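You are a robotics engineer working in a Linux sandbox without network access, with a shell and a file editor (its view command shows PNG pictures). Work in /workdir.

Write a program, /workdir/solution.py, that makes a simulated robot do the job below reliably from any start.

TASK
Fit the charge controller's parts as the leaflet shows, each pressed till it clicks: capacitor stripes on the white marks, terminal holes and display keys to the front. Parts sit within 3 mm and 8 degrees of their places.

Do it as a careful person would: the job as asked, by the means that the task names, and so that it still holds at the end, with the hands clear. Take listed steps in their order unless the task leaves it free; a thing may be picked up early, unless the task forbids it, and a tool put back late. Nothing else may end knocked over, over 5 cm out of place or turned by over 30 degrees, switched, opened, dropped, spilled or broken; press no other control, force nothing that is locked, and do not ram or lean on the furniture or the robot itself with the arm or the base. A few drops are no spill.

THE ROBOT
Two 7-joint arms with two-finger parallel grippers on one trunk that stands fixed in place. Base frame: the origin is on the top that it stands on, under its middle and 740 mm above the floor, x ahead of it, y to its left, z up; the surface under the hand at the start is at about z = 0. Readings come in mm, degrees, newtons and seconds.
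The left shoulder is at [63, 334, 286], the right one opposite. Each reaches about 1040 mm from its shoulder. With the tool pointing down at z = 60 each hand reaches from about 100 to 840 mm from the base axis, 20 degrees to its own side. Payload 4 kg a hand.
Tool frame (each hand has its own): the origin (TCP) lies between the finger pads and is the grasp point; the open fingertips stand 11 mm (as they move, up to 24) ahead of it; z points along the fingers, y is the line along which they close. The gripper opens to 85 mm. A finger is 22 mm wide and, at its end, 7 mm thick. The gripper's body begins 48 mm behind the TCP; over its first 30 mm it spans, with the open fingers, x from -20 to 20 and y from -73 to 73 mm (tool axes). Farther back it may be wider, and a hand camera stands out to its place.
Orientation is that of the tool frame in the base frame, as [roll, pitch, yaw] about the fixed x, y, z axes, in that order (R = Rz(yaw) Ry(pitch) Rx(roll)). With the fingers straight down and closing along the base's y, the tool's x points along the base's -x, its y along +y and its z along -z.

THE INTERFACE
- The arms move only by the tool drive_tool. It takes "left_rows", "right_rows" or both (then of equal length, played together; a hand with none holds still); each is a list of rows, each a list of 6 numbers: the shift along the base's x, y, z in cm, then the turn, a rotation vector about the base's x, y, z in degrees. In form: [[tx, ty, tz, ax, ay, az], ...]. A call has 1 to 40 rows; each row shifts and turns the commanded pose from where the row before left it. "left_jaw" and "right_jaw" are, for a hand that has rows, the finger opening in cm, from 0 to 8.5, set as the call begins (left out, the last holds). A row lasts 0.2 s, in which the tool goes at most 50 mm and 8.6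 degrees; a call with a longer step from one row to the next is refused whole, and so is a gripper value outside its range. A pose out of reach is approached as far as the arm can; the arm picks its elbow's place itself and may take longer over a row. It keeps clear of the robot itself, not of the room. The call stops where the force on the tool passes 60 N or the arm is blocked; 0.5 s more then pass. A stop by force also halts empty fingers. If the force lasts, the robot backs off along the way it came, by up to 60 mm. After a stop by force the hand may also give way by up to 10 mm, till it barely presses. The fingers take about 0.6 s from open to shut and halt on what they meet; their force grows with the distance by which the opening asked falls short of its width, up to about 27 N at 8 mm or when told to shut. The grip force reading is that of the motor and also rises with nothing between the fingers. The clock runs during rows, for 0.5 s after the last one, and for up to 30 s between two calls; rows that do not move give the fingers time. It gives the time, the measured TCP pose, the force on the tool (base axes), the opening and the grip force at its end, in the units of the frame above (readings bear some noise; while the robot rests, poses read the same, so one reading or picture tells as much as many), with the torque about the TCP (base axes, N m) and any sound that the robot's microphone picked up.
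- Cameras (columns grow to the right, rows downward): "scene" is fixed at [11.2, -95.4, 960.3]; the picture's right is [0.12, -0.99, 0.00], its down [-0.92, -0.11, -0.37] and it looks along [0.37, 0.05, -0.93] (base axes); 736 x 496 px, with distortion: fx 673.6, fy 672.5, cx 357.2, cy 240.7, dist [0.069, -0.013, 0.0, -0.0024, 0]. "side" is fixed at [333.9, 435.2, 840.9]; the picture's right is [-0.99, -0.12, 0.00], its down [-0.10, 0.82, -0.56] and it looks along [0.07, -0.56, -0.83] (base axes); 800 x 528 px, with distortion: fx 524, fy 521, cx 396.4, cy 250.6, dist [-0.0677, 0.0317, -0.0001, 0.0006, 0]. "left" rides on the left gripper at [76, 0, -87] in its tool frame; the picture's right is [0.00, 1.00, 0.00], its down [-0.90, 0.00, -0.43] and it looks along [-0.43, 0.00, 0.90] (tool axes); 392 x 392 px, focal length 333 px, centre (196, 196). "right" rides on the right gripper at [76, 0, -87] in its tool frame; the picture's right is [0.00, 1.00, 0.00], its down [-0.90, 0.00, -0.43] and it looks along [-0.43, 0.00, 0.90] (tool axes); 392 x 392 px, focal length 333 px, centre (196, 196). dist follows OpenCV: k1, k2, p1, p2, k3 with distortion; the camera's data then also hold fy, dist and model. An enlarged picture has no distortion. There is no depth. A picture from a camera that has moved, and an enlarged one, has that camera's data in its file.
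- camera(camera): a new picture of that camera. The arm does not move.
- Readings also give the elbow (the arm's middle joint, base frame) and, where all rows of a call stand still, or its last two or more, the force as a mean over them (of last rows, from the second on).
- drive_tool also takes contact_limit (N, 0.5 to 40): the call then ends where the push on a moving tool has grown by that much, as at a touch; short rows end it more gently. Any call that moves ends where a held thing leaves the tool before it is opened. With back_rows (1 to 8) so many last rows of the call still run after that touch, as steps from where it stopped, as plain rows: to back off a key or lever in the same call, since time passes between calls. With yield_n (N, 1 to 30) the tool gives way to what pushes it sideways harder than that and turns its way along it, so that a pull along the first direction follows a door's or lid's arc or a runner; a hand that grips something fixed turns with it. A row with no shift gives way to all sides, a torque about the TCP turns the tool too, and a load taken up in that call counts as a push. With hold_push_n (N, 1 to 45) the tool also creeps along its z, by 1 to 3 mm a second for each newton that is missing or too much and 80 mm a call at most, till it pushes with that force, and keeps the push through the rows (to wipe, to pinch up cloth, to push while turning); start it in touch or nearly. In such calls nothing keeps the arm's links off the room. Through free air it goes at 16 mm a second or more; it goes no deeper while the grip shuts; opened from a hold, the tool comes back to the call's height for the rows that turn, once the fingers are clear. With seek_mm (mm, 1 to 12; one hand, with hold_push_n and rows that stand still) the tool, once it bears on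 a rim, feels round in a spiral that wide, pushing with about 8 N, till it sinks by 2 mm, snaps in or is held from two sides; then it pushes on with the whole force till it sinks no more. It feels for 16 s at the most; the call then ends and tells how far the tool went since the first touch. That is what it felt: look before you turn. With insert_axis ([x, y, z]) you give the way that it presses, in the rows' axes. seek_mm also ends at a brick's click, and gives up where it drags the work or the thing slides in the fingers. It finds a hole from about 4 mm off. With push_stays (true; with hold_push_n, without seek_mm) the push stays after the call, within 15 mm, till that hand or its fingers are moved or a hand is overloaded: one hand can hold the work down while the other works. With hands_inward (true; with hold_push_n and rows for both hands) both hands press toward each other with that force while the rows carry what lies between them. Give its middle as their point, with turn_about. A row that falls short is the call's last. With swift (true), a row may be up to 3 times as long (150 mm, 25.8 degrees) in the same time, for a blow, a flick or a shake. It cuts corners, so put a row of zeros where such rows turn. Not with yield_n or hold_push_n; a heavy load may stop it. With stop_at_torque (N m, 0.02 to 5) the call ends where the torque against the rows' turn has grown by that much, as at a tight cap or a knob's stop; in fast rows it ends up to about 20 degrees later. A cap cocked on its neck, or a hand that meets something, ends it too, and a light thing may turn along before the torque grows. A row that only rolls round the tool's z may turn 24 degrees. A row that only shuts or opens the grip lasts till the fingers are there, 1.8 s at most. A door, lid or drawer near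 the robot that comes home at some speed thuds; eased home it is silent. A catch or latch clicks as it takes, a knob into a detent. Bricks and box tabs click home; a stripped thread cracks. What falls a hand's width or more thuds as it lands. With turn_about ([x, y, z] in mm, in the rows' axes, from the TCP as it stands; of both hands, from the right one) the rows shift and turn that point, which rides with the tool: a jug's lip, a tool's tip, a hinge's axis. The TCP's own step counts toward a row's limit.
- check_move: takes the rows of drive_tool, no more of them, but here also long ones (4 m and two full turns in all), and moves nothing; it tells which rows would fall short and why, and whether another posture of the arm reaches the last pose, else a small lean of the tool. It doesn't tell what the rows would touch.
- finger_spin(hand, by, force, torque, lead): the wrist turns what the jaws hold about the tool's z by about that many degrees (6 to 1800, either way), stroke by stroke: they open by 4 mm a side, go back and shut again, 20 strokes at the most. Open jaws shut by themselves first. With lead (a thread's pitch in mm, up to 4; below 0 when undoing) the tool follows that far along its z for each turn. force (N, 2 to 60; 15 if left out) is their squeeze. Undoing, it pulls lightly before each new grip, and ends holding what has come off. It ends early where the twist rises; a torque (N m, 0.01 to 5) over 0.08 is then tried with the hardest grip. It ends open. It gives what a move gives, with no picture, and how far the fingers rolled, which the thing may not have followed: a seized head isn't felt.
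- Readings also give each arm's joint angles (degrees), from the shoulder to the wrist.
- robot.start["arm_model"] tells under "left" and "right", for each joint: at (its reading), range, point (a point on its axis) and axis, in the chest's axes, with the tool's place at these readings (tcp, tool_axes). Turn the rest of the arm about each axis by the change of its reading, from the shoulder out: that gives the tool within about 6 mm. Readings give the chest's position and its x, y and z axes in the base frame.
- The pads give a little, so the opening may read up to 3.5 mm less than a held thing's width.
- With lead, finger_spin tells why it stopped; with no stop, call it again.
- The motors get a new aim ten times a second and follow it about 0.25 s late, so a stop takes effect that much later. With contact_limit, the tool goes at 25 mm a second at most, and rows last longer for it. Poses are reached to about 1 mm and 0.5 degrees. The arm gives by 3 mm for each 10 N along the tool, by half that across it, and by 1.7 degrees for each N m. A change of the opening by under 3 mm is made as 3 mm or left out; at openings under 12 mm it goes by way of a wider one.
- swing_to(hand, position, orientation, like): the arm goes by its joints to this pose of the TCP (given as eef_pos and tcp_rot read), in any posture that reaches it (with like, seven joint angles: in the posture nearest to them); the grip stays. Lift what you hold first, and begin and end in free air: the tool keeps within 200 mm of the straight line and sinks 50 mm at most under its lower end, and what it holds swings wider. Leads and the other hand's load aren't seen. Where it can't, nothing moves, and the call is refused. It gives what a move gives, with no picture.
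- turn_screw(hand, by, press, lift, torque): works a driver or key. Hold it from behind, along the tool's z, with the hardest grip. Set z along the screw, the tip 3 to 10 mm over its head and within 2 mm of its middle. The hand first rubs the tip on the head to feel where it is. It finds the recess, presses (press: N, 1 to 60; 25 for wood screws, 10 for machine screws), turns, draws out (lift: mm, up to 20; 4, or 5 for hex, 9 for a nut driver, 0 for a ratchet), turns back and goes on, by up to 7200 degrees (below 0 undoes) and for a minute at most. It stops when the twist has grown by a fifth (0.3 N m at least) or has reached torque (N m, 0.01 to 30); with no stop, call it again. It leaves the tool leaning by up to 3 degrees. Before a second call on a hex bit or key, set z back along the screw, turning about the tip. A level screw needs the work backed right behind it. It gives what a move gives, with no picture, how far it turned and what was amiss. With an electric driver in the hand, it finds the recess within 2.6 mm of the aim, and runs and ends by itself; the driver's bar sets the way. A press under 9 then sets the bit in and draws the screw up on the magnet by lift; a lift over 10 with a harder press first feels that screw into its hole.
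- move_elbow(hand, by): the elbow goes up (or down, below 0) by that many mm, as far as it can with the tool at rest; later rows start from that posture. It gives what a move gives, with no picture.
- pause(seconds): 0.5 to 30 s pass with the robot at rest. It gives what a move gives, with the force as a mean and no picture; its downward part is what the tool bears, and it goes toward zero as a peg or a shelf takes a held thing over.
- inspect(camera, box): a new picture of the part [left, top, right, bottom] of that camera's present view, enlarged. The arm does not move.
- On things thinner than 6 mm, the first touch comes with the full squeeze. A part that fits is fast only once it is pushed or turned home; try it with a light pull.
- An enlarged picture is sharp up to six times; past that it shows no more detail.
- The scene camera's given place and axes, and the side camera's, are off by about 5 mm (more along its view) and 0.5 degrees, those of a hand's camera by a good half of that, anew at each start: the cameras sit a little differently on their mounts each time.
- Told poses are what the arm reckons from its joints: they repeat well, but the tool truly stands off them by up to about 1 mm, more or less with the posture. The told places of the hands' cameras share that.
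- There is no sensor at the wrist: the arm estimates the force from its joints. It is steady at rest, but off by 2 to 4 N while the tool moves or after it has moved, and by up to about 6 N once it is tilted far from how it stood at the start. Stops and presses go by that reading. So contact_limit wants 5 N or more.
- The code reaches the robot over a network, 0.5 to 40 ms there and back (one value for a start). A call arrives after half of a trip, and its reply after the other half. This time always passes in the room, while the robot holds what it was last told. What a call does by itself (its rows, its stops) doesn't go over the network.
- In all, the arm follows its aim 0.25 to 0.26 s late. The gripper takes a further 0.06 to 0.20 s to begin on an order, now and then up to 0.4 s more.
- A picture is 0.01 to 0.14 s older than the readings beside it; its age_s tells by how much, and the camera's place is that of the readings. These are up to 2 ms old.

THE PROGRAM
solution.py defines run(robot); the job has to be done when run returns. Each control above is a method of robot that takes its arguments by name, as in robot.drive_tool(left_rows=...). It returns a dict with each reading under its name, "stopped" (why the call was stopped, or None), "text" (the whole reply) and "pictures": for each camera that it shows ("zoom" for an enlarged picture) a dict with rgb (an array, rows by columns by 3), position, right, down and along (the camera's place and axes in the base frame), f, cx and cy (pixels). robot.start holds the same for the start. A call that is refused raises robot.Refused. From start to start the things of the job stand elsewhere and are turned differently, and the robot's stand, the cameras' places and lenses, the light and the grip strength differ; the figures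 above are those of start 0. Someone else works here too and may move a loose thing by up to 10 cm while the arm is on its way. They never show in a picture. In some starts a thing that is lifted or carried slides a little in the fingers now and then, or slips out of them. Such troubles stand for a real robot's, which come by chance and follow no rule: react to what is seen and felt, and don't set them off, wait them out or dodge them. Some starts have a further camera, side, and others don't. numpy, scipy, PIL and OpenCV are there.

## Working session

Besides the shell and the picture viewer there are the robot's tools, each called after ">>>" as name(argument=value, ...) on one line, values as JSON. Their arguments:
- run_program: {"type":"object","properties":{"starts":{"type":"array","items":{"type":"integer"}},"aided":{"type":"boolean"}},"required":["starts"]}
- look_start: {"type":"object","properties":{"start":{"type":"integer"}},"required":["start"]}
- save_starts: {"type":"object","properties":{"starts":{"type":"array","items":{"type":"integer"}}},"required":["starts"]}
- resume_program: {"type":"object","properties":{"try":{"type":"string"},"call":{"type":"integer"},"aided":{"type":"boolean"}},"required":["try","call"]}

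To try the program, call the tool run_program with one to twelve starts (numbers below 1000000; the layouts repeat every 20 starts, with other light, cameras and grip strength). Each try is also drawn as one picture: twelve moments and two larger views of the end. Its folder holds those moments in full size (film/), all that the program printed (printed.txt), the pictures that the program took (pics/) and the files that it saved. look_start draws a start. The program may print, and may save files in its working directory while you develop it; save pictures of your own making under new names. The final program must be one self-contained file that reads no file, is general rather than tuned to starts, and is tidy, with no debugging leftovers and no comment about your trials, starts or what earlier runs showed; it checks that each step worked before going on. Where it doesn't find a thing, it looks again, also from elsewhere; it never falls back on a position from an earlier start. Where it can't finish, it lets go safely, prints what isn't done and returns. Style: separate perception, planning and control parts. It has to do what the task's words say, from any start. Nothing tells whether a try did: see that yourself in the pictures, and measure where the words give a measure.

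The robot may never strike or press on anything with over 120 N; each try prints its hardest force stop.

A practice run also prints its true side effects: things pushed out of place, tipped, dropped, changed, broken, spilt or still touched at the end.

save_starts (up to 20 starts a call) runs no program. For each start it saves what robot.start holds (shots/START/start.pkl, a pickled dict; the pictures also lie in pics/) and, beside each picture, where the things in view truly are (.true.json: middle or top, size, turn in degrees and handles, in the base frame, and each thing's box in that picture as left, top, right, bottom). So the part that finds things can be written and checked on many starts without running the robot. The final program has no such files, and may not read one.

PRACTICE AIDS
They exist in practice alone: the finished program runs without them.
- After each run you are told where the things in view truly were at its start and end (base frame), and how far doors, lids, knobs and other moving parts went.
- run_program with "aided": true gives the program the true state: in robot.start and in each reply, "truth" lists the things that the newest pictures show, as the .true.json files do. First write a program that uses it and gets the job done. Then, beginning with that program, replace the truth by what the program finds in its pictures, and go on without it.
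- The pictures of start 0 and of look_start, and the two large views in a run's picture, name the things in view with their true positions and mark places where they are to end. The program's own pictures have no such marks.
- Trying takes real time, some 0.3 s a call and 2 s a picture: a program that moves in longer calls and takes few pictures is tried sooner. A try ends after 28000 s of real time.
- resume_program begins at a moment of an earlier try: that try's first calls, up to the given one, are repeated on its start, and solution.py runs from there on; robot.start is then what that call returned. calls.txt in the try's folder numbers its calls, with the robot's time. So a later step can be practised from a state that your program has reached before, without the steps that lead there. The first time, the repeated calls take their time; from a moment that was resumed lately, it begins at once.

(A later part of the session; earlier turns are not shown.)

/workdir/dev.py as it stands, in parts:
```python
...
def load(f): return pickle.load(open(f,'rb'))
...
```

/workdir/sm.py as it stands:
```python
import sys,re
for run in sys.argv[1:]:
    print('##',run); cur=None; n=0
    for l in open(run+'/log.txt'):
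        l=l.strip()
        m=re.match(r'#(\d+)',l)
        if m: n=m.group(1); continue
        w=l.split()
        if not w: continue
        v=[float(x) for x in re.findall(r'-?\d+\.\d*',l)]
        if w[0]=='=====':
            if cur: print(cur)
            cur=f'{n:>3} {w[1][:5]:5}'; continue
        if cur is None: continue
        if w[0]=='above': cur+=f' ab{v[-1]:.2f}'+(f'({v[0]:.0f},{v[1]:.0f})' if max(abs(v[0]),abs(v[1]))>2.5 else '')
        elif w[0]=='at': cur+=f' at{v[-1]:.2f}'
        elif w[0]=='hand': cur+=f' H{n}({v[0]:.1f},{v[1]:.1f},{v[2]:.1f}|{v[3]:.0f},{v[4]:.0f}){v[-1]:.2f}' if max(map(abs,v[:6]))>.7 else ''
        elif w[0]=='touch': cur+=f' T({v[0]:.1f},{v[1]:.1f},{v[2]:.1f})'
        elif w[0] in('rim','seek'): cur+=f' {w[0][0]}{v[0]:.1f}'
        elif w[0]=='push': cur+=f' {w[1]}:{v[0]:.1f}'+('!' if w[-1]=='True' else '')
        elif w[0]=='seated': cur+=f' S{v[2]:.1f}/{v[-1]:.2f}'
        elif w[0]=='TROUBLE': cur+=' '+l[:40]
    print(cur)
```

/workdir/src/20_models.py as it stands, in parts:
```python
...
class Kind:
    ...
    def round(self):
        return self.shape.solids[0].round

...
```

```bash
cd /workdir && for s in 2 3 17; do grep -A24 "===== display" runs/013_start$s/log.txt | cut -c1-200 | grep -v inspect; done
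```

```text
===== display module
   #106 212.2 r [415.0, -344.0, 116.3] [-179.9, 0.0, 17.1] F[0.8, 2.0, 0.8] op 19.6/0.0 E-341.0 SWING to [ 415.  -343.7  116.4] like [ -1.  23.   0. 120.   0.  38.  18.] got [ -2.  23.   1. 120.  -1. 
   #107 213.2 r [415.0, -343.9, 116.3] [-179.9, 0.0, 17.1] F[0.8, 2.0, 0.8] op 52.4/0.0 E-341.0 {'right_jaw': 5.2}  
above [-0.66 -0.01 -0.52  0.   -0.   -0.05] 0.91
   #109 214.5 r [414.8, -342.3, 73.5] [180.0, -0.2, 16.6] F[0.9, 0.0, -0.6] op 52.4/0.1 E-341.0   
   #110 216.8 r [414.3, -343.4, 38.1] [180.0, -0.1, 17.1] F[0.4, 0.7, 1.0] op 52.4/0.0 E-343.9 {'contact_limit': 8}  
at [-0.09  0.04  0.22  0.    0.   -0.  ] 0.90 0.90
   #112 218.3 r [414.3, -343.4, 38.1] [180.0, -0.2, 17.1] F[0.4, 0.7, 0.8] op 40.1/29.8 E-343.9 {'right_jaw': 0.0}  
REF
   #114 219.6 r [415.0, -343.4, 51.2] [180.0, -0.2, 17.1] F[-0.5, 0.7, 1.0] op 40.1/29.7 E-342.9   
   #115 220.6 r [415.0, -343.4, 115.9] [180.0, -0.3, 17.1] F[0.8, 0.1, -0.6] op 40.1/29.9 E-341.1   
   #116 224.1 r [336.1, -123.3, 116.1] [179.9, -0.1, 0.1] F[1.0, -0.3, -0.2] op 40.1/29.8 E-240.0 SWING to [ 336.  -123.7  116.3] like [ 38.  22.  -0. 121.   0.  37. -38.] got [ 37.  22.   1. 121.  -0
   #117 225.0 r [335.8, -124.0, 79.7] [-179.9, 0.1, 0.1] F[1.5, 0.5, 1.0] op 40.1/29.9 E-222.1   
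   #118 camera right aim-cam [-0.26 -0.16 -0.14  0.12  0.1   0.03] bias [-0.76  0.16 -1.3 ]
board [-0.08  0.01 -0.15  0.   -0.01  0.01] 0.92
CUR
hand [ 0.12 -0.19 -0.11  0.23 -0.02 -0.08] 0.87
   #120 227.2 r [336.2, -123.8, 73.0] [-179.9, 0.1, 0.1] F[0.5, -0.6, -0.3] op 40.1/29.5 E-217.8   
   #121 228.6 r [335.8, -123.2, 70.2] [-179.9, 0.1, 0.1] F[-0.3, -0.1, 4.2] op 40.1/29.9 E-216.0 {'contact_limit': 6} stopped in row 5 (right hand): the force on the tool changed by as much as was ask
touch [-0.42 -0.19  5.84 -0.09  0.15  0.04]
   #122 230.0 r [335.8, -123.3, 68.8] [-179.9, 0.1, 0.1] F[-0.7, -1.1, 9.8] op 40.1/30.2 E-216.0 {'hold_push_n': 10}  
===== display module
   #120 243.0 r [431.0, -336.8, 117.3] [-179.8, 0.2, 2.2] F[-0.4, 0.1, 0.3] op 19.6/0.0 E-338.1 SWING to [ 430.5 -336.6  116.8] like [ -0.  24.   0. 117.   0.  39.   2.] got [ -1.  24.   1. 116.  -1. 
   #121 243.9 r [430.1, -336.7, 115.8] [179.8, -0.1, 1.8] F[-0.3, -0.2, 1.5] op 52.4/0.1 E-336.1 {'right_jaw': 5.2}  
above [-0.13 -0.28 -0.74  0.   -0.   -0.04] 0.84
   #123 245.2 r [429.0, -336.0, 73.9] [179.9, 0.1, 2.3] F[0.2, -0.5, -0.4] op 52.4/0.1 E-337.2   
   #124 247.5 r [430.4, -336.7, 38.6] [179.9, 0.1, 1.8] F[-1.1, 0.0, -0.7] op 52.4/0.1 E-336.9 {'contact_limit': 8}  
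at [ 0.03 -0.05  0.28  0.    0.    0.05] 0.91 0.92
   #126 249.1 r [430.4, -336.7, 38.6] [179.9, 0.1, 1.8] F[-1.1, 0.0, -0.7] op 40.0/30.5 E-336.9 {'right_jaw': 0.0}  
REF
   #128 250.3 r [429.9, -336.5, 50.6] [179.8, 0.1, 1.8] F[-0.2, -2.5, -1.6] op 40.0/30.6 E-337.1   
   #129 251.2 r [430.6, -336.8, 117.5] [179.8, 0.0, 1.8] F[-0.2, -0.9, 0.1] op 40.0/31.3 E-336.1   
   #130 253.8 r [337.2, -123.3, 116.8] [180.0, 0.0, 0.1] F[-1.2, -0.9, -0.3] op 40.0/30.7 E-242.9 SWING to [ 337.3 -123.5  116.7] like [ 37.  22.   0. 121.  -0.  37. -37.] got [ 36.  22.  -1. 121.   0
   #131 254.8 r [336.8, -124.0, 79.3] [180.0, 0.0, 0.1] F[0.6, -1.8, 0.9] op 40.0/30.6 E-223.0   
   #132 camera right aim-cam [-0.22  0.    0.06 -0.04 -0.05 -0.06] bias [-0.44  1.   -1.73]
board [ 0.07  0.38  0.19 -0.   -0.   -0.03] 0.92
CUR
hand [ 0.06 -0.29 -0.09  0.48 -0.01 -0.09] 0.92
   #134 256.8 r [338.1, -123.0, 73.4] [-179.9, 0.4, 0.0] F[1.0, -1.4, -0.4] op 40.0/30.4 E-221.0   
   #135 258.4 r [337.8, -123.0, 70.0] [-179.9, 0.4, 0.1] F[-0.6, -2.3, 2.1] op 40.0/30.7 E-218.9 {'contact_limit': 6} stopped in row 5 (right hand): the force on the tool changed by as much as was ask
touch [-0.58  0.11  5.27 -0.29  0.09  0.13]
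   #136 259.6 r [337.8, -123.1, 68.5] [-179.7, 0.4, 0.1] F[-0.7, -1.8, 8.8] op 40.0/30.7 E-219.2 {'hold_push_n': 10}  
===== display module
   #114 220.7 l [299.0, 321.0, 220.0] [-180.0, 0.2, -89.9] F[0.4, 0.9, 1.1] op 18.7/0.0 E340.1 SWING to [299.4 320.9 220.4] like [  4.  -3.   0. 127.  -0.  56.  86.] got [ 11.  -3.   9. 127.   1.  56.
   #115 224.6 r [291.5, -348.1, 116.0] [-179.8, 5.0, 27.3] F[1.6, -0.5, 1.0] op 23.9/0.1 E-337.1 SWING to [ 291.7 -348.   116.2] like [ -0.  13.  -0. 136.   4.  35.  24.] got [ -1.  13.   1. 136.   4.
   #116 225.5 r [291.5, -348.0, 115.9] [179.7, 5.2, 27.8] F[1.5, -0.8, 0.7] op 52.0/0.0 E-334.9 {'right_jaw': 5.2}  
above [-0.12 -0.2  -0.44  0.    0.    0.03] 0.96
   #118 226.8 r [285.3, -351.2, 74.6] [-179.9, 4.9, 27.3] F[0.6, 0.1, 1.1] op 52.0/0.0 E-338.1   
   #119 229.1 r [285.7, -351.0, 38.2] [-179.9, 4.9, 27.3] F[-0.8, -0.3, 1.4] op 52.0/0.1 E-338.0 {'contact_limit': 8}  
at [ 0.04  0.26  0.64  0.    0.   -0.01] 0.85 0.90
   #121 230.7 r [285.7, -351.0, 38.2] [-179.9, 4.9, 27.3] F[-0.6, -0.4, 1.3] op 40.0/28.7 E-338.0 {'right_jaw': 0.0}  
REF
   #123 231.8 r [285.4, -351.1, 50.9] [-179.9, 4.8, 27.3] F[-0.8, -1.2, -0.1] op 40.0/29.5 E-338.1   
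   #124 232.7 r [285.4, -350.8, 116.5] [-179.9, 4.8, 27.3] F[0.9, 1.0, -0.4] op 40.0/28.5 E-337.9   
   #125 236.3 r [338.6, -122.9, 116.4] [-179.9, 4.8, 0.2] F[1.2, -0.1, -0.4] op 40.0/28.3 E-240.0 SWING to [ 338.4 -123.4  116.3] like [ 35.  24.  -0. 117.  -4.  43. -32.] got [ 34.  24.  -1. 117.  -4
   #126 237.2 r [338.0, -124.4, 79.5] [-179.9, 4.8, -0.3] F[-0.1, 0.2, 0.7] op 40.0/29.1 E-224.1   
   #127 camera right aim-cam [ 0.01 -0.18 -0.11 -0.03 -0.01  0.13] bias [ 0.23 -0.65 -1.34]
board [ 0.46 -0.98 -0.52  0.   -0.    0.06] 0.92
CUR
hand [-0.05 -0.49 -0.48  0.39  0.04  0.01] 0.89
   #129 239.2 r [337.6, -123.0, 72.2] [180.0, 5.3, -0.3] F[0.1, 0.3, 0.1] op 40.0/28.6 E-220.0   
   #130 240.6 r [338.0, -122.9, 70.3] [-179.9, 5.3, -0.2] F[-1.0, -0.3, 3.8] op 40.0/29.1 E-218.9 {'contact_limit': 6} stopped in row 4 (right hand): the force on the tool changed by as much as was as
touch [-0.93  0.31  6.54 -0.39  0.05 -0.21]
```

```bash
cd /workdir && python3 sm.py runs/015_start{27,34,5,31} | cut -c1-420
```

```text
## runs/015_start27
 28 red   ab0.94 at0.92 T(-0.5,-0.3,6.0) r5.4 r4.0 15:3.6 19:0.2!
 49 yello ab0.99 at0.94 T(1.1,-0.3,5.8) r5.1 r4.8 r4.6 T(1.0,-0.1,5.6) r4.9 r4.6 r4.6 T(1.0,-0.3,6.0) r5.3 r5.1 r3.5 15:2.5 19:-0.3!
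 89 buzze ab0.96 at0.92 T(-0.2,0.2,1.3) 15:1.0 19:-0.2!
110 displ ab0.92 at0.84 TROUBLE the fingers did not get hold of  ab0.95 at0.83 TROUBLE the fingers did not get hold of  ab0.93 at0.81 TROUBLE the fingers did not get hold of  ab0.94 at0.81 TROUBLE the fingers did not get hold of  ab0.93 at0.82 TROUBLE the fingers did not get hold of 
171 green ab0.93 at0.95 T(-0.0,0.5,2.0) 15:1.8 19:0.7!
191 grey  ab0.86 at0.95 T(0.2,0.1,1.3) 15:1.1 19:0.0!
211 blue  ab0.98 at0.99 T(0.1,0.2,1.6) 15:1.3 19:0.2!
231 menu  ab0.88 at0.75 T(-0.0,0.5,9.0) r2.3 15:0.8!
258 relay ab0.88 at0.88 T(0.1,0.0,1.5) 15:1.3 19:1.2 23:0.1!
280 relay ab0.94 at0.91 T(-0.1,0.4,2.4) 15:2.2 19:2.0 23:1.2!
301 ring  ab0.96 at0.89 T(-0.3,0.0,1.1) 15:0.9 19:0.1!
322 heat  ab0.98 at0.97 T(0.0,0.1,1.3) 15:1.1 19:-0.0!
342 heat  ab0.99 at0.98 T(-0.1,0.3,1.1) 15:0.8 19:0.0!
362 capac ab0.88 at0.80 H377(-0.0,0.0,1.5|-0,0)0.51 T(0.3,0.0,2.7) 15:2.3 19:1.3!
383 capac ab0.92 at0.93 T(-0.0,0.2,3.8) r3.8 T(0.5,0.1,4.4) r4.4 T(1.2,0.2,3.8) r3.8 TROUBLE it does not go into its seat
449 capac ab0.92 at0.93 TROUBLE it does not go into its seat
## runs/015_start34
 28 red   ab0.97 at0.92 T(-0.4,-0.3,5.2) r4.7 r4.3 15:4.3 19:-0.7!
 49 yello ab1.00 at0.94 T(0.7,0.3,5.8) r5.3 r4.6 r4.4 15:4.4 19:-0.6!
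 73 buzze ab0.98 at0.97 T(0.3,0.1,1.5) 15:0.3!
 93 displ ab0.85 at0.76 TROUBLE the fingers did not get hold of  ab0.89 at0.80 TROUBLE the fingers did not get hold of  ab0.73(-3,-1) at0.89 TROUBLE the fingers did not get hold of  ab0.44(-5,-1) TROUBLE it is not in its place ab0.40(-5,-1) TROUBLE it is not in its place
142 green ab0.93 at0.95 T(0.2,-0.1,2.2) 15:1.2!
161 grey  ab0.81 at0.91 T(0.2,0.5,1.6) 15:0.5!
180 blue  ab0.95 at0.98 T(0.7,0.1,2.5) 15:1.1!
199 menu  ab0.48(5,5) TROUBLE it is not in its place ab0.55(5,7) TROUBLE it is not in its place ab0.57(6,7) TROUBLE it is not in its place ab0.51(6,5) TROUBLE it is not in its place ab0.57(5,6) TROUBLE it is not in its place
231 relay ab0.94 at0.92 T(0.1,0.3,2.1) 15:1.8 19:0.7!
251 relay ab0.88 at0.86 T(0.1,0.1,1.0) 15:0.8 19:0.0!
271 ring  ab0.64(-3,-0) at0.60 H286(0.0,0.0,-1.8|0,-0)0.67 T(0.3,0.1,9.4) r9.4 T(-0.9,0.1,9.6) r9.6 T(0.4,0.2,9.7) r9.6 T(-0.2,-0.1,9.9) r9.8 T(0.4,0.4,9.8) r9.8 T(0.2,-0.1,9.6) r9.6 T(-2.6,-0.0,6.3) r6.1 T(1.2,0.2,9.3) r9.3 TROUBLE it does not go into its seat
338 heat  ab0.47 TROUBLE it is not in its place ab0.49(-5,0) TROUBLE it is not in its place ab0.46(-5,-1) TROUBLE it is not in its place ab0.43(-4,0) TROUBLE it is not in its place ab0.50(-4,0) TROUBLE it is not in its place
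368 heat  ab0.46 TROUBLE it is not in its place ab0.47 TROUBLE it is not in its place ab0.48(5,1) TROUBLE it is not in its place ab0.46(3,-0) TROUBLE it is not in its place ab0.45 TROUBLE it is not in its place
398 capac ab0.88 at0.76 T(0.2,0.3,1.5) 15:0.1!
417 capac ab0.92 at0.94 H431(-0.0,0.0,1.6|-0,0)0.48 T(0.3,0.4,3.9) r3.9 T(-0.4,0.2,4.0) r3.9 T(-0.8,0.0,4.4) r4.4 T(1.2,0.6,4.1) r4.1 T(-0.0,0.7,4.2) r4.2 T(-0.1,-0.8,4.0) r4.0 T(-1.9,-0.1,4.2) r4.2 T(1.7,0.4,4.5) r4.5 TROUBLE it does not go into its seat
483 capac ab0.49(-4,0) TROUBLE it is not in its place ab0.48(-4,0) TROUBLE it is not in its place ab0.49(-4,0) TROUBLE it is not in its place ab0.48(-4,0) TROUBLE it is not in its place ab0.47(-4,0) TROUBLE it is not in its place
## runs/015_start5
 28 red   ab0.99 at0.93 T(-0.3,0.6,5.2) r3.7 15:1.8 19:-1.3!
 48 yello ab1.00 at0.94 T(1.1,-0.3,6.2) r5.3 r4.9 r4.9 T(0.7,-0.0,6.2) r4.8 r1.7 15:-0.1!
 78 buzze ab0.95 at0.95 T(-0.3,-0.4,3.4) r3.4 T(0.8,-0.4,0.2) 15:-1.1!
104 displ ab0.88 at0.87 TROUBLE the fingers did not get hold of  ab0.88 at0.88 TROUBLE the fingers did not get hold of  ab0.91 at0.85 TROUBLE the fingers did not get hold of  ab0.88 at0.85 TROUBLE the fingers did not get hold of  ab0.69(-4,-1) at0.82 TROUBLE the fingers did not get hold of 
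165 green ab0.97 at0.77 H179(0.0,-0.0,1.5|-0,0)0.78 T(0.0,0.2,1.6) 15:0.1!
184 grey  ab0.79 at0.83 T(0.2,0.1,2.2) 15:1.9 19:1.0!
204 blue  ab0.98 at0.98 T(0.2,-0.1,2.2) 15:0.8!
223 menu  ab0.62 at0.44 TROUBLE it is not between the fingers ab0.66(-0,3) at0.45 TROUBLE it is not between the fingers ab0.58(-1,3) at0.42 TROUBLE it is not between the fingers ab0.61(3,3) at0.44 TROUBLE it is not between the fingers ab0.61(-1,3) at0.43 TROUBLE it is not between the fingers
275 relay ab0.86 at0.90 T(0.7,0.3,1.9) 15:1.6 19:1.6 23:0.6!
296 relay ab0.88 at0.92 T(-0.2,0.2,0.7) 15:-0.6!
315 ring  ab0.78 at0.49 TROUBLE it is not between the fingers ab0.69 at0.53 H340(-0.0,0.0,-1.4|-0,0)0.86 T(0.1,0.2,0.3) 15:-0.0 19:-1.1!
346 heat  ab0.56 at0.49 TROUBLE it is not between the fingers ab0.54 TROUBLE it is not in its place ab0.60 at0.49 TROUBLE it is not between the fingers ab0.59 at0.45 TROUBLE it is not between the fingers ab0.53 TROUBLE it is not in its place
389 heat  ab0.52 TROUBLE it is not in its place ab0.49(3,-0) TROUBLE it is not in its place ab0.49(3,-1) TROUBLE it is not in its place ab0.44 TROUBLE it is not in its place ab0.52(3,-0) TROUBLE it is not in its place
419 capac ab0.92 at0.84 T(0.2,-0.1,0.9) 15:0.6 19:-0.4!
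439 capac ab0.81 at0.86 TROUBLE it slipped out of the fingers
457 capac ab0.60 at0.45 TROUBLE it is not between the fingers ab0.62 at0.48 TROUBLE it is not between the fingers ab0.55 at0.51 H490(-0.0,0.1,-2.4|-0,0)0.74 T(-0.1,0.1,0.6) 15:-0.9!
## runs/015_start31
 28 red   ab0.95 at0.90 T(-0.5,-0.0,5.0) r4.0 15:2.6 19:-1.4!
 48 yello ab1.00 at0.92 T(0.6,-0.2,5.5) r4.7 r3.1 15:2.5 19:-0.7!
 71 buzze ab0.98 at0.98 H92(0.0,0.0,-1.8|0,0)0.97 T(-0.0,0.3,1.7) 15:1.4 19:0.4!
 98 displ ab0.88 at0.87 TROUBLE the fingers did not get hold of  ab0.87 at0.86 TROUBLE the fingers did not get hold of  ab0.86 at0.86 TROUBLE the fingers did not get hold of  ab0.87 at0.86 TROUBLE the fingers did not get hold of  ab0.88 at0.85 TROUBLE the fingers did not get hold of 
159 green ab0.98 at0.93 T(0.0,0.3,1.3) 15:1.1 19:0.3!
185 grey  ab0.80 at0.95 T(0.2,0.4,2.1) 15:1.8 19:0.9!
205 blue  ab0.94 at0.94 T(0.2,0.2,1.4) 15:1.1 19:0.4!
225 menu  ab0.87 at0.80 T(0.1,0.2,1.3) 15:-0.2!
251 relay ab0.94 at0.90 T(0.0,0.3,1.2) 15:1.0 19:-0.1!
278 relay ab0.94 at0.92 T(0.2,0.1,1.4) 15:1.1 19:1.0 23:0.1!
299 ring  ab0.96 at0.94 T(-0.4,0.5,5.9) r3.3 T(-1.7,0.2,3.7) r3.5 T(1.0,-0.5,6.8) r6.8 T(-0.4,0.3,6.5) r3.5 T(0.1,-1.1,6.8) r6.8 T(-1.8,0.3,3.8) r3.7 T(2.1,-0.1,6.7) r6.7 TROUBLE it does not go into its seat
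366 heat  ab0.99 at0.98 T(-0.2,0.1,1.5) 15:1.2 19:0.3!
385 heat  ab0.99 at0.99 T(0.1,-0.5,1.2) 15:0.9 19:0.1!
405 capac ab0.93 at0.81 T(0.1,0.2,1.5) 15:1.2 19:0.0!
432 capac ab0.82 at0.86 T(0.5,-0.0,3.5) r3.5 T(-0.5,0.3,0.4) 15:0.0 19:-1.3!
458 capac ab0.93 at0.94 T(-0.8,0.5,1.9) 15:1.6 19:0.9!
```

```bash
cd /workdir && ls runs/015_start27 | grep -v "^v" ; ls runs/015_start27/film; cat runs/015_start27/printed.txt | tail -20; sed -n '/^   #279/,/^   #302/p' runs/015_start27/log.txt | cut -c1-220
```

```text
calls.txt
film
film.png
log.txt
pics
printed.txt
solution.py
00_0s.png
01_49s.png
02_93s.png
03_140s.png
04_196s.png
05_251s.png
06_363s.png
07_502s.png
08_663s.png
09_794s.png
10_887s.png
11_945s.png
119 ['===== display module'] TROUBLE the fingers did not get hold of it
131 ['===== display module'] TROUBLE the fingers did not get hold of it
143 ['===== display module'] TROUBLE the fingers did not get hold of it
155 ['===== display module'] TROUBLE the fingers did not get hold of it
167 ['===== display module'] TROUBLE the fingers did not get hold of it
442 ['===== capacitor'] TROUBLE it does not go into its seat
507 ['===== capacitor'] TROUBLE it does not go into its seat
clicked 13 rim 15 calls 516
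   #279 470.0 l [336.7, 12.1, 60.0] [-180.0, 0.2, -89.8] F[1.8, -0.3, 2.0] op 18.0/0.0 E148.0 {'left_jaw': 1.7899999999999998}  
   #280 471.1 l [336.3, 13.0, 75.9] [-180.0, 0.1, -89.8] F[1.1, 0.0, 0.6] op 18.0/0.1 E156.9   
===== relay
   #281 472.3 l [336.4, 12.8, 125.4] [-179.9, 0.1, -89.8] F[1.0, 0.5, -0.1] op 18.0/0.0 E183.0   
   #282 474.1 l [406.1, 155.4, 125.4] [-180.0, 0.2, -51.2] F[0.0, -1.2, -0.4] op 18.0/0.0 E258.1 SWING to [406.4 154.7 125.4] like [ 28.  25.   0. 113.  -0.  42.  24.] got [ 26.  25.  -1. 113.   1.  42.  24.] E[221.9, 25
   #283 475.4 l [406.1, 154.9, 125.5] [-180.0, 0.2, -51.2] F[-0.2, -1.1, -0.5] op 24.8/0.0 E257.1 {'left_jaw': 2.4699999999999998}  
   #284 inspect left aim-cam [-0.36  0.06 -0.2  -0.02  0.04  0.04] bias [-1.03 -0.36 -0.38]
above [-0.18  0.05  0.19 -0.    0.   -0.08] 0.94
   #285 478.3 l [406.4, 154.4, 77.3] [-180.0, 0.2, -51.2] F[1.3, -0.7, 0.2] op 24.8/0.1 E241.0 {'contact_limit': 15}  
   #286 480.7 l [406.2, 154.7, 42.1] [-180.0, 0.3, -51.2] F[-0.3, -0.7, 1.3] op 24.8/0.0 E227.9 {'contact_limit': 8}  
   #287 inspect left aim-cam [-0.25  0.03 -0.24 -0.03 -0.05  0.05] bias [-0.96 -0.42 -0.43]
at [-0.1   0.04  0.11 -0.    0.    0.1 ] 0.91
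   #288 482.3 l [406.2, 154.6, 42.1] [-180.0, 0.2, -51.2] F[-0.3, -0.7, 1.3] op 13.3/27.9 E228.0 {'left_jaw': 0.0}  
   #289 483.2 l [406.0, 154.6, 50.8] [-180.0, 0.2, -51.2] F[-0.2, -0.4, 1.1] op 13.3/27.9 E232.1   
   #290 484.4 l [406.5, 155.0, 125.5] [-180.0, 0.2, -51.2] F[3.1, -2.1, -0.7] op 13.3/28.0 E259.0   
   #291 493.4 l [336.7, -29.3, 125.0] [-180.0, 0.1, 90.2] F[2.6, 0.5, 0.3] op 12.9/28.2 E156.9 SWING to [336.8 -29.6 125.5] like [  53.   32.    0.  100.   -0.   48. -143.] got [  54.   31.    2.  101.   -1.   48. -141.]
   #292 494.7 l [337.1, -29.4, 72.8] [-180.0, 0.1, 90.1] F[0.4, -1.3, 2.1] op 12.9/27.7 E131.0   
   #293 camera left aim-cam [-0.56  0.14 -0.03  0.05  0.04  0.1 ] bias [-0.92 -0.46 -0.49]
board [-0.24 -0.52 -0.1   0.    0.    0.  ] 0.74
CUR
   #294 inspect left aim-cam [0. 0. 0. 0. 0. 0.] bias [-0.95 -0.32 -0.5 ]
hand [ 0.   -0.05  0.19  0.03  0.01  0.03] 0.74
   #295 496.2 l [336.8, -29.4, 65.5] [-180.0, 0.1, 90.1] F[0.2, 0.0, 1.6] op 12.9/27.9 E126.9   
   #296 497.7 l [336.8, -29.5, 61.4] [-180.0, 0.1, 90.1] F[0.5, -0.7, 2.8] op 12.9/28.2 E125.0 {'contact_limit': 6} stopped in row 5 (left hand): the force on the tool changed by as much as was asked; the commanded pose 
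touch [-0.14  0.44  2.37  0.03  0.16 -0.05]
   #297 499.1 l [336.8, -29.9, 61.2] [179.9, 0.2, 90.2] F[-0.3, 1.9, 14.1] op 12.9/28.3 E124.9 {'hold_push_n': 15}  
push 15 2.17 False
   #298 500.4 l [336.8, -29.9, 61.0] [179.8, 0.3, 90.1] F[-1.6, 2.5, 19.9] op 12.9/28.0 E124.9 {'hold_push_n': 19}  
push 19 1.97 False
   #299 501.7 l [336.4, -29.8, 60.2] [-180.0, 0.2, 90.1] F[-3.4, 4.3, 23.2] op 12.9/27.8 E124.0 {'hold_push_n': 23}  {'heard': 'snap'}
push 23 1.17 True
   #300 503.5 l [336.4, -29.8, 60.1] [-180.0, 0.1, 90.1] F[0.4, -0.8, 2.1] op 18.0/0.0 E124.0 {'left_jaw': 1.7899999999999998}  
   #301 504.6 l [336.5, -29.1, 75.5] [-180.0, 0.2, 90.1] F[1.1, 0.2, -1.1] op 18.0/0.1 E131.9   
===== ring choke
   #302 505.8 l [336.6, -29.3, 125.2] [179.9, 0.2, 90.1] F[0.5, 0.0, -0.8] op 18.0/0.1 E155.0   
```

View /workdir/runs/015_start27/film.png

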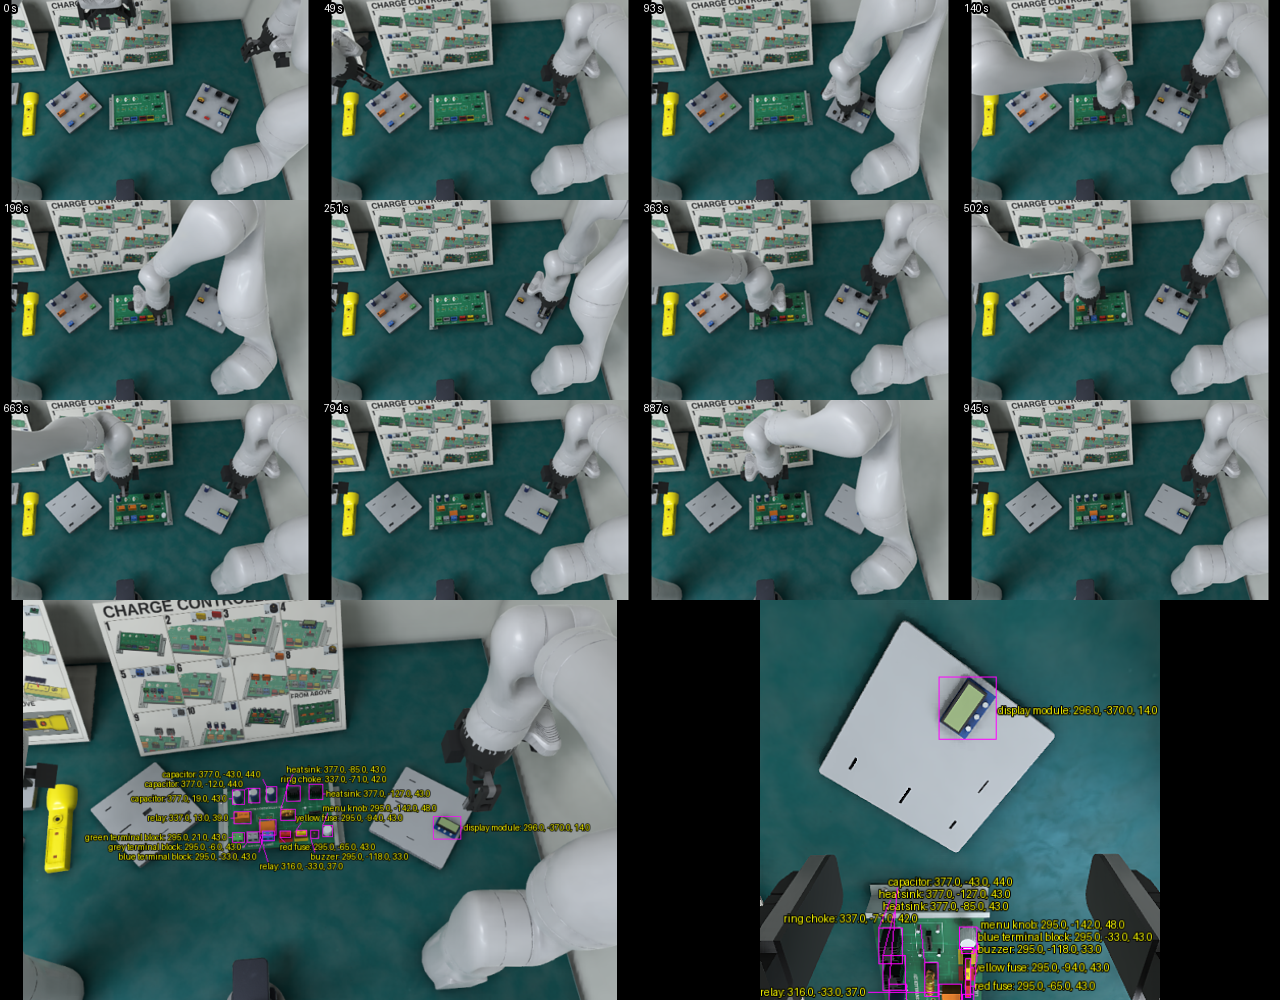

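```bash
cd /workdir && cat > tr.py <<'E'
import sys,glob,pickle
run,name=sys.argv[1:3]; last=None
for f in sorted(glob.glob(run+'/v*.pkl')):
    m=pickle.load(open(f,'rb')); t=m['truth']
    if not t: continue
    if isinstance(t,dict): t=sum([v for v in t.values() if isinstance(v,list)],[])
    for e in t:
        if name in e['name']:
            k=(tuple(round(x) for x in e['centre']),e.get('yaw'),e.get('tilt'))
            last=last or set()
            if k not in last: print(f[-7:-4],e['name'],k); last.add(k)
E
python3 tr.py runs/015_start27 relay; python3 tr.py runs/015_start27 capac;  sed -n '/^   #384/,/^   #420/p' runs/015_start27/log.txt | cut -c1-200
```

```text
003 relay ((344, 233, 21), -51.0, 0)
003 relay ((406, 155, 21), 129.0, 0)
272 relay ((337, 14, 52), -90.0, 0)
284 relay ((337, 13, 39), -90.0, 0)
293 relay ((338, -29, 51), -90.0, 0)
306 relay ((337, -29, 39), -90.0, 0)
447 relay ((316, -33, 37), -89.0, 90)
003 capacitor ((387, 267, 25), -51.0, 0)
003 capacitor ((418, 228, 25), 129.0, 0)
003 capacitor ((401, -322, 25), -124.0, 0)
132 capacitor ((400, -322, 25), -124.0, 0)
144 capacitor ((400, -322, 25), -125.0, 0)
156 capacitor ((399, -322, 25), -125.0, 0)
168 capacitor ((399, -321, 25), -126.0, 0)
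376 capacitor ((377, 21, 56), -90.0, 1)
387 capacitor ((377, 19, 43), -90.0, 0)
396 capacitor ((377, -12, 57), -90.0, 0)
399 capacitor ((336, -57, 241), 135.0, 20)
408 capacitor ((377, -12, 53), -108.0, 0)
411 capacitor ((336, -57, 241), 115.0, 21)
414 capacitor ((377, -12, 58), -108.0, 1)
420 capacitor ((377, -12, 53), -108.0, 1)
423 capacitor ((336, -58, 242), 115.0, 21)
426 capacitor ((378, -12, 58), -108.0, 1)
429 capacitor ((336, -57, 241), 116.0, 21)
432 capacitor ((377, -12, 57), -108.0, 1)
435 capacitor ((336, -57, 242), 122.0, 21)
438 capacitor ((377, -12, 57), -102.0, 1)
447 capacitor ((377, -12, 44), -87.0, 0)
461 capacitor ((376, -45, 58), -90.0, 0)
464 capacitor ((334, -62, 242), -135.0, 20)
467 capacitor ((377, -43, 58), -90.0, 0)
470 capacitor ((335, -60, 242), -135.0, 20)
476 capacitor ((336, -61, 242), -135.0, 20)
479 capacitor ((377, -43, 57), -90.0, 0)
485 capacitor ((377, -44, 57), -90.0, 0)
488 capacitor ((335, -61, 242), -135.0, 20)
510 capacitor ((377, -43, 44), -89.0, 0)
   #384 641.0 l [376.3, 17.9, 125.5] [-179.9, 0.0, -89.9] F[0.9, -0.5, 1.0] op 22.8/0.1 E184.9   
   #385 643.0 l [417.6, 228.5, 125.1] [-179.9, 0.1, -51.2] F[3.1, -1.2, 0.1] op 22.4/0.1 E291.9 SWING to [417.9 228.1 125.4] like [ 17.  23.  -0. 116.  -0.  41.  34.] got [ 15.  23.  -1. 116.   1.  41
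   #386 644.5 l [417.8, 228.2, 125.3] [-179.8, 0.1, -51.2] F[3.4, -1.0, -0.1] op 29.6/0.0 E291.9 {'left_jaw': 3.0}  
   #387 inspect left aim-cam [ 0.01  0.11 -0.18 -0.01 -0.01  0.01] bias [-0.96 -0.35 -0.4 ]
above [-0.19 -0.45 -0.41 -0.   -0.   -0.08] 0.92
   #388 647.3 l [417.8, 227.9, 81.2] [-179.9, 0.1, -51.2] F[1.3, -0.3, 1.0] op 29.6/0.1 E282.1 {'contact_limit': 15}  
   #389 649.6 l [418.1, 228.1, 46.2] [-179.9, 0.1, -51.2] F[2.5, -0.9, 0.3] op 29.6/0.1 E273.9 {'contact_limit': 8}  
   #390 inspect left aim-cam [ 0.03  0.02 -0.32 -0.07  0.    0.02] bias [-0.94 -0.33 -0.45]
at [ 0.29  0.22 -0.63  0.    0.   -0.19] 0.93
   #391 651.3 l [418.2, 228.0, 46.3] [-179.9, 0.1, -51.2] F[2.5, -0.9, 0.3] op 18.0/28.4 E273.9 {'left_jaw': 0.0}  
   #392 652.3 l [417.8, 228.3, 54.7] [-179.8, 0.1, -51.2] F[1.7, -1.0, -0.2] op 18.0/27.7 E275.9   
   #393 653.4 l [418.2, 228.0, 125.7] [-179.8, 0.1, -51.2] F[1.0, -2.2, -0.6] op 18.0/27.6 E293.0   
   #394 662.7 l [376.5, -12.6, 125.4] [-180.0, -0.1, 90.4] F[-0.1, -0.9, 0.4] op 18.0/28.0 E164.0 SWING to [376.7 -12.4 125.5] like [  48.   33.   -0.   97.   -0.   50. -138.] got [  48.   33.    2.  
   #395 664.1 l [376.6, -12.4, 78.5] [-180.0, 0.0, 90.4] F[0.5, -1.5, -0.2] op 18.0/27.9 E142.9   
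   #396 camera left aim-cam [-0.46  0.11  0.1   0.02 -0.02 -0.01] bias [-0.94 -0.32 -0.52]
board [-0.28 -0.39  0.34  0.   -0.   -0.04] 0.59
   #397 665.3 l [376.4, -12.6, 125.8] [-180.0, 0.0, 90.3] F[0.9, -1.7, 0.1] op 18.0/27.9 E162.1   
   #398 672.0 l [330.3, -52.4, 261.4] [179.7, -19.9, -44.8] F[1.8, 0.2, 1.0] op 18.0/28.0 E262.0 SWING to [330.3 -52.3 261.1] like [ 58.  12.  -0. 105.   7.  43. -17.] got [ 55.  12.  -2. 106.   7.  4
   #399 camera left aim-cam [-0.49  0.19 -0.08 -0.1  -0.04  0.04] bias [-0.97 -0.21 -0.5 ]
fixture board [-0.34 -0.19  0.3  -0.01 -0.01 -0.1 ] 0.73
   #400 680.1 l [376.7, -12.7, 125.7] [180.0, 0.0, 90.3] F[-0.2, 0.8, 0.7] op 18.0/28.4 E165.0 SWING to [376.5 -12.2 125.5] like [  48.   33.   -0.   97.   -0.   50. -138.] got [  48.   33.    1.   98
   #401 683.0 l [376.4, -12.3, 78.2] [180.0, 0.0, 90.3] F[0.9, 0.9, 0.4] op 18.0/27.5 E144.0   
   #402 camera left aim-cam [-0.44  0.11 -0.1   0.06  0.02  0.04] bias [-0.85 -0.26 -0.48]
board [ 0.14 -0.24 -0.05  0.   -0.   -0.01] 0.61
CUR
   #403 inspect left aim-cam [ 0.01 -0.1   0.01 -0.    0.01 -0.  ] bias [-0.87 -0.15 -0.5 ]
hand [ 0.   -0.09  0.12  0.07  0.01  0.02] 0.78
   #404 684.5 l [376.4, -12.4, 70.6] [180.0, 0.0, 90.3] F[0.6, 0.0, 0.0] op 18.0/28.2 E139.8   
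   #405 685.9 l [376.6, -12.6, 68.4] [180.0, 0.0, 90.3] F[1.2, 1.0, 1.1] op 18.0/28.0 E139.0 {'contact_limit': 6} stopped in row 4 (left hand): the force on the tool changed by as much as was asked; t
touch [-0.01  0.21  3.81  0.07  0.12 -0.13]
   #406 687.2 l [376.7, -12.9, 68.4] [180.0, -0.1, 90.3] F[-0.6, 2.8, 10.7] op 18.0/27.8 E139.0 {'hold_push_n': 10}  
rim 3.81
   #407 688.8 l [376.6, -12.6, 74.1] [-180.0, 0.5, 90.3] F[-0.3, -0.3, -1.0] op 18.0/28.2 E143.0   
   #408 camera left aim-cam [-0.5   0.02 -0.19  0.03  0.02  0.04] bias [-0.87 -0.07 -0.52]
board [-0.06  0.11 -0.14 -0.    0.    0.04] 0.59
   #409 690.0 l [375.5, -12.2, 125.5] [-180.0, 0.5, 90.3] F[0.1, -1.2, -0.4] op 18.0/28.1 E164.9   
   #410 696.7 l [330.0, -52.5, 261.2] [180.0, -19.8, -45.1] F[1.7, -0.1, -0.1] op 18.0/27.7 E261.0 SWING to [329.8 -52.3 261.4] like [ 58.  12.  -0. 105.   7.  43. -17.] got [ 56.  12.  -1. 106.   6. 
   #411 camera left aim-cam [-0.35 -0.12  0.06 -0.09  0.02  0.05] bias [-0.88  0.05 -0.57]
fixture board [-0.13  0.23  0.08  0.    0.01  0.03] 0.72
   #412 704.8 l [377.0, -11.9, 125.4] [-179.8, 0.1, 90.6] F[1.4, -1.9, 0.8] op 18.0/27.2 E164.9 SWING to [376.6 -12.4 125.5] like [  48.   33.   -0.   97.   -0.   50. -138.] got [  48.   33.    2.   9
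   #413 707.7 l [377.2, -12.8, 78.6] [-179.8, 0.1, 90.5] F[0.5, -1.1, 2.1] op 18.0/27.4 E144.1   
   #414 camera left aim-cam [-0.12  0.24  0.11  0.11  0.04  0.06] bias [-0.84 -0.03 -0.52]
board [ 0.31 -0.08 -0.04  0.   -0.    0.  ] 0.60
CUR
   #415 inspect left aim-cam [0.  0.  0.1 0.  0.  0. ] bias [-0.9  0.  -0.5]
hand [ 0.   -0.    0.43  0.    0.01 -0.  ] 0.45
   #416 709.2 l [376.7, -12.8, 70.5] [-179.8, 0.1, 90.5] F[1.6, -0.2, 2.1] op 18.0/27.8 E140.0   
   #417 710.7 l [376.8, -13.3, 68.5] [-179.8, 0.1, 90.5] F[1.4, -0.7, 2.1] op 18.0/28.0 E139.0 {'contact_limit': 6} stopped in row 5 (left hand): the force on the tool changed by as much as was asked;
touch [ 0.51  0.08  4.36 -0.14  0.02  0.03]
   #418 712.0 l [376.8, -13.4, 68.5] [-179.8, 0.0, 90.5] F[-0.2, 0.9, 10.2] op 18.0/27.4 E138.2 {'hold_push_n': 10}  
rim 4.36
   #419 713.3 l [376.6, -13.0, 73.6] [-179.8, 0.1, 90.5] F[1.8, -1.8, 0.1] op 18.0/27.6 E141.1   
   #420 camera left aim-cam [-0.36 -0.05 -0.26  0.11  0.04  0.05] bias [-0.95  0.03 -0.45]
```

```bash
cd /workdir && cat > tr2.py <<'E'
import sys,glob,pickle
run,name,a,b=sys.argv[1:5]
for f in sorted(glob.glob(run+'/v*.pkl')):
    n=int(f[-7:-4])
    if not int(a)<=n<=int(b): continue
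    m=pickle.load(open(f,'rb')); t=m['truth']
    if not t: continue
    if isinstance(t,dict): t=sum([v for v in t.values() if isinstance(v,list)],[])
    print(n,[(tuple(round(x) for x in e['centre']),e.get('yaw'),e.get('tilt')) for e in t if name in e['name'] and e['centre'][2]>47])
E
python3 tr2.py runs/015_start27 capac 390 440;  sed -n '/^   #420/,/^   #443/p' runs/015_start27/log.txt | cut -c1-200; python3 tr2.py runs/015_start34 capac 420 480
```

```text
390 []
396 [((377, -12, 57), -90.0, 0)]
399 [((336, -57, 241), 135.0, 20)]
402 [((377, -12, 57), -90.0, 0)]
403 [((377, -12, 57), -90.0, 0)]
408 [((377, -12, 53), -108.0, 0)]
411 [((336, -57, 241), 115.0, 21)]
414 [((377, -12, 58), -108.0, 1)]
415 [((377, -12, 58), -108.0, 1)]
420 [((377, -12, 53), -108.0, 1)]
423 [((336, -58, 242), 115.0, 21)]
426 [((378, -12, 58), -108.0, 1)]
429 [((336, -57, 241), 116.0, 21)]
432 [((377, -12, 57), -108.0, 1)]
435 [((336, -57, 242), 122.0, 21)]
438 [((377, -12, 57), -102.0, 1)]
439 [((377, -12, 57), -102.0, 1)]
   #420 camera left aim-cam [-0.36 -0.05 -0.26  0.11  0.04  0.05] bias [-0.95  0.03 -0.45]
board [-0.29  0.05 -0.27  0.   -0.   -0.01] 0.59
   #421 714.6 l [376.8, -12.8, 125.6] [-180.0, 0.3, 90.5] F[1.6, -1.7, 0.3] op 18.0/27.9 E162.7   
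   #422 721.3 l [329.8, -53.0, 261.9] [179.9, -20.0, -45.0] F[0.0, 1.3, 0.5] op 18.0/27.8 E263.0 SWING to [330.  -52.6 261.4] like [ 58.  12.  -0. 105.   7.  43. -17.] got [ 54.  12.  -4. 106.   8.  4
   #423 camera left aim-cam [-0.67 -0.   -0.39 -0.08 -0.01  0.04] bias [-0.94  0.12 -0.51]
fixture board [-0.16  0.37 -0.17 -0.   -0.   -0.02] 0.72
   #424 729.3 l [376.7, -11.9, 125.5] [-179.9, 0.2, 90.5] F[0.6, -2.1, 1.6] op 18.0/27.7 E165.1 SWING to [376.9 -12.6 125.6] like [  48.   33.   -0.   97.   -0.   50. -138.] got [  48.   33.    1.   9
   #425 732.2 l [377.2, -12.5, 78.7] [-179.9, 0.1, 90.4] F[0.3, -0.2, 1.4] op 18.0/27.7 E144.2   
   #426 camera left aim-cam [-0.05  0.18 -0.11  0.07  0.08  0.1 ] bias [-0.81 -0.02 -0.55]
board [ 0.12 -0.41 -0.09  0.    0.    0.03] 0.59
   #427 733.5 l [377.3, -12.6, 125.8] [-179.9, 0.2, 90.4] F[0.6, -0.5, 0.3] op 18.0/28.4 E164.0   
   #428 740.2 l [330.7, -52.4, 260.7] [179.8, -19.9, -44.7] F[0.7, -2.1, 0.6] op 18.0/27.8 E262.2 SWING to [330.3 -52.3 261.3] like [ 58.  12.   0. 105.   7.  43. -17.] got [ 56.  12.  -2. 106.   7.  
   #429 camera left aim-cam [-0.31 -0.07  0.23 -0.07  0.02  0.04] bias [-0.85 -0.01 -0.58]
fixture board [-0.23 -0.24  0.13 -0.   -0.   -0.01] 0.75
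   #430 748.4 l [376.5, -11.9, 125.8] [180.0, 0.0, 90.6] F[-1.2, -1.5, 0.3] op 18.0/27.7 E163.9 SWING to [376.7 -12.3 125.5] like [  48.   33.    0.   97.   -0.   50. -138.] got [  48.   33.    2.   9
   #431 751.3 l [376.8, -12.1, 78.4] [-179.9, 0.0, 90.6] F[1.5, -2.0, -0.1] op 18.0/28.2 E143.1   
   #432 camera left aim-cam [-0.09  0.26 -0.04  0.11  0.05  0.  ] bias [-0.82 -0.06 -0.5 ]
board [ 0.33 -0.22 -0.26 -0.    0.    0.  ] 0.59
   #433 752.5 l [376.6, -12.4, 125.8] [180.0, 0.0, 90.5] F[0.9, -1.2, -1.2] op 18.0/27.9 E162.8   
   #434 759.3 l [329.9, -52.1, 261.7] [-179.9, -19.8, -44.7] F[1.6, -1.2, 0.3] op 17.7/28.1 E260.8 SWING to [330.  -52.  261.4] like [ 58.  12.   0. 105.   7.  43. -17.] got [ 56.  12.  -2. 106.   7. 
   #435 camera left aim-cam [-0.63  0.09 -0.24 -0.   -0.02 -0.  ] bias [-0.89 -0.04 -0.51]
fixture board [ 0.31  0.17  0.12 -0.   -0.    0.02] 0.73
   #436 767.7 l [376.8, -12.9, 126.0] [-179.9, 0.0, 90.3] F[3.5, -0.8, 1.9] op 17.7/27.6 E165.0 SWING to [376.7 -12.5 125.5] like [  48.   33.    0.   97.   -0.   50. -138.] got [  48.   33.    1.   9
   #437 770.7 l [376.6, -12.6, 78.5] [-179.9, 0.0, 90.3] F[1.5, -2.2, 2.4] op 17.7/27.8 E143.9   
   #438 camera left aim-cam [-0.41  0.07  0.04  0.02  0.02  0.01] bias [-0.75 -0.14 -0.51]
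board [-0.03 -0.29 -0.05  0.   -0.   -0.01] 0.62
CUR
   #439 inspect left aim-cam [ 0.01  0.    0.11 -0.    0.01  0.  ] bias [-0.77 -0.04 -0.5 ]
hand [ 0.   -0.01  0.14  0.01  0.01  0.  ] 0.48
   #440 772.2 l [376.6, -14.5, 71.4] [-179.9, 0.0, 90.3] F[0.9, -1.6, 1.6] op 17.7/27.5 E140.0   
   #441 773.7 l [376.7, -14.0, 67.8] [-179.9, 0.0, 90.3] F[0.4, -2.1, 1.8] op 17.7/27.9 E138.1 {'contact_limit': 6} stopped in row 5 (left hand): the force on the tool changed by as much as was asked;
touch [ 1.24  0.18  3.77 -0.03  0.14 -0.16]
   #442 775.0 l [376.7, -14.0, 67.8] [-179.9, 0.0, 90.4] F[-1.2, -0.4, 9.7] op 17.7/27.4 E138.1 {'hold_push_n': 10}  
rim 3.77
TROUBLE it does not go into its seat
   #443 777.5 l [376.7, -14.0, 67.8] [-179.9, 0.0, 90.3] F[0.3, -2.0, 1.1] op 85.3/0.0 E138.1 {'left_jaw': 8.5}  {'heard': 'pop'}
421 []
424 []
430 [((377, -12, 58), -70.0, 0)]
431 [((377, -12, 58), -70.0, 0)]
436 [((377, -11, 53), -70.0, 0)]
437 [((377, -11, 53), -70.0, 0)]
442 [((377, -12, 52), -70.0, 0)]
443 [((377, -12, 52), -70.0, 0)]
448 [((377, -12, 52), -70.0, 0)]
449 [((377, -12, 52), -70.0, 0)]
454 [((377, -12, 52), -70.0, 0)]
455 [((377, -12, 52), -70.0, 0)]
460 [((377, -12, 52), -70.0, 0)]
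461 [((377, -12, 52), -70.0, 0)]
466 [((377, -12, 52), -71.0, 0)]
467 [((377, -12, 52), -71.0, 0)]
472 [((376, -12, 52), -71.0, 0)]
473 [((376, -12, 52), -71.0, 0)]
```

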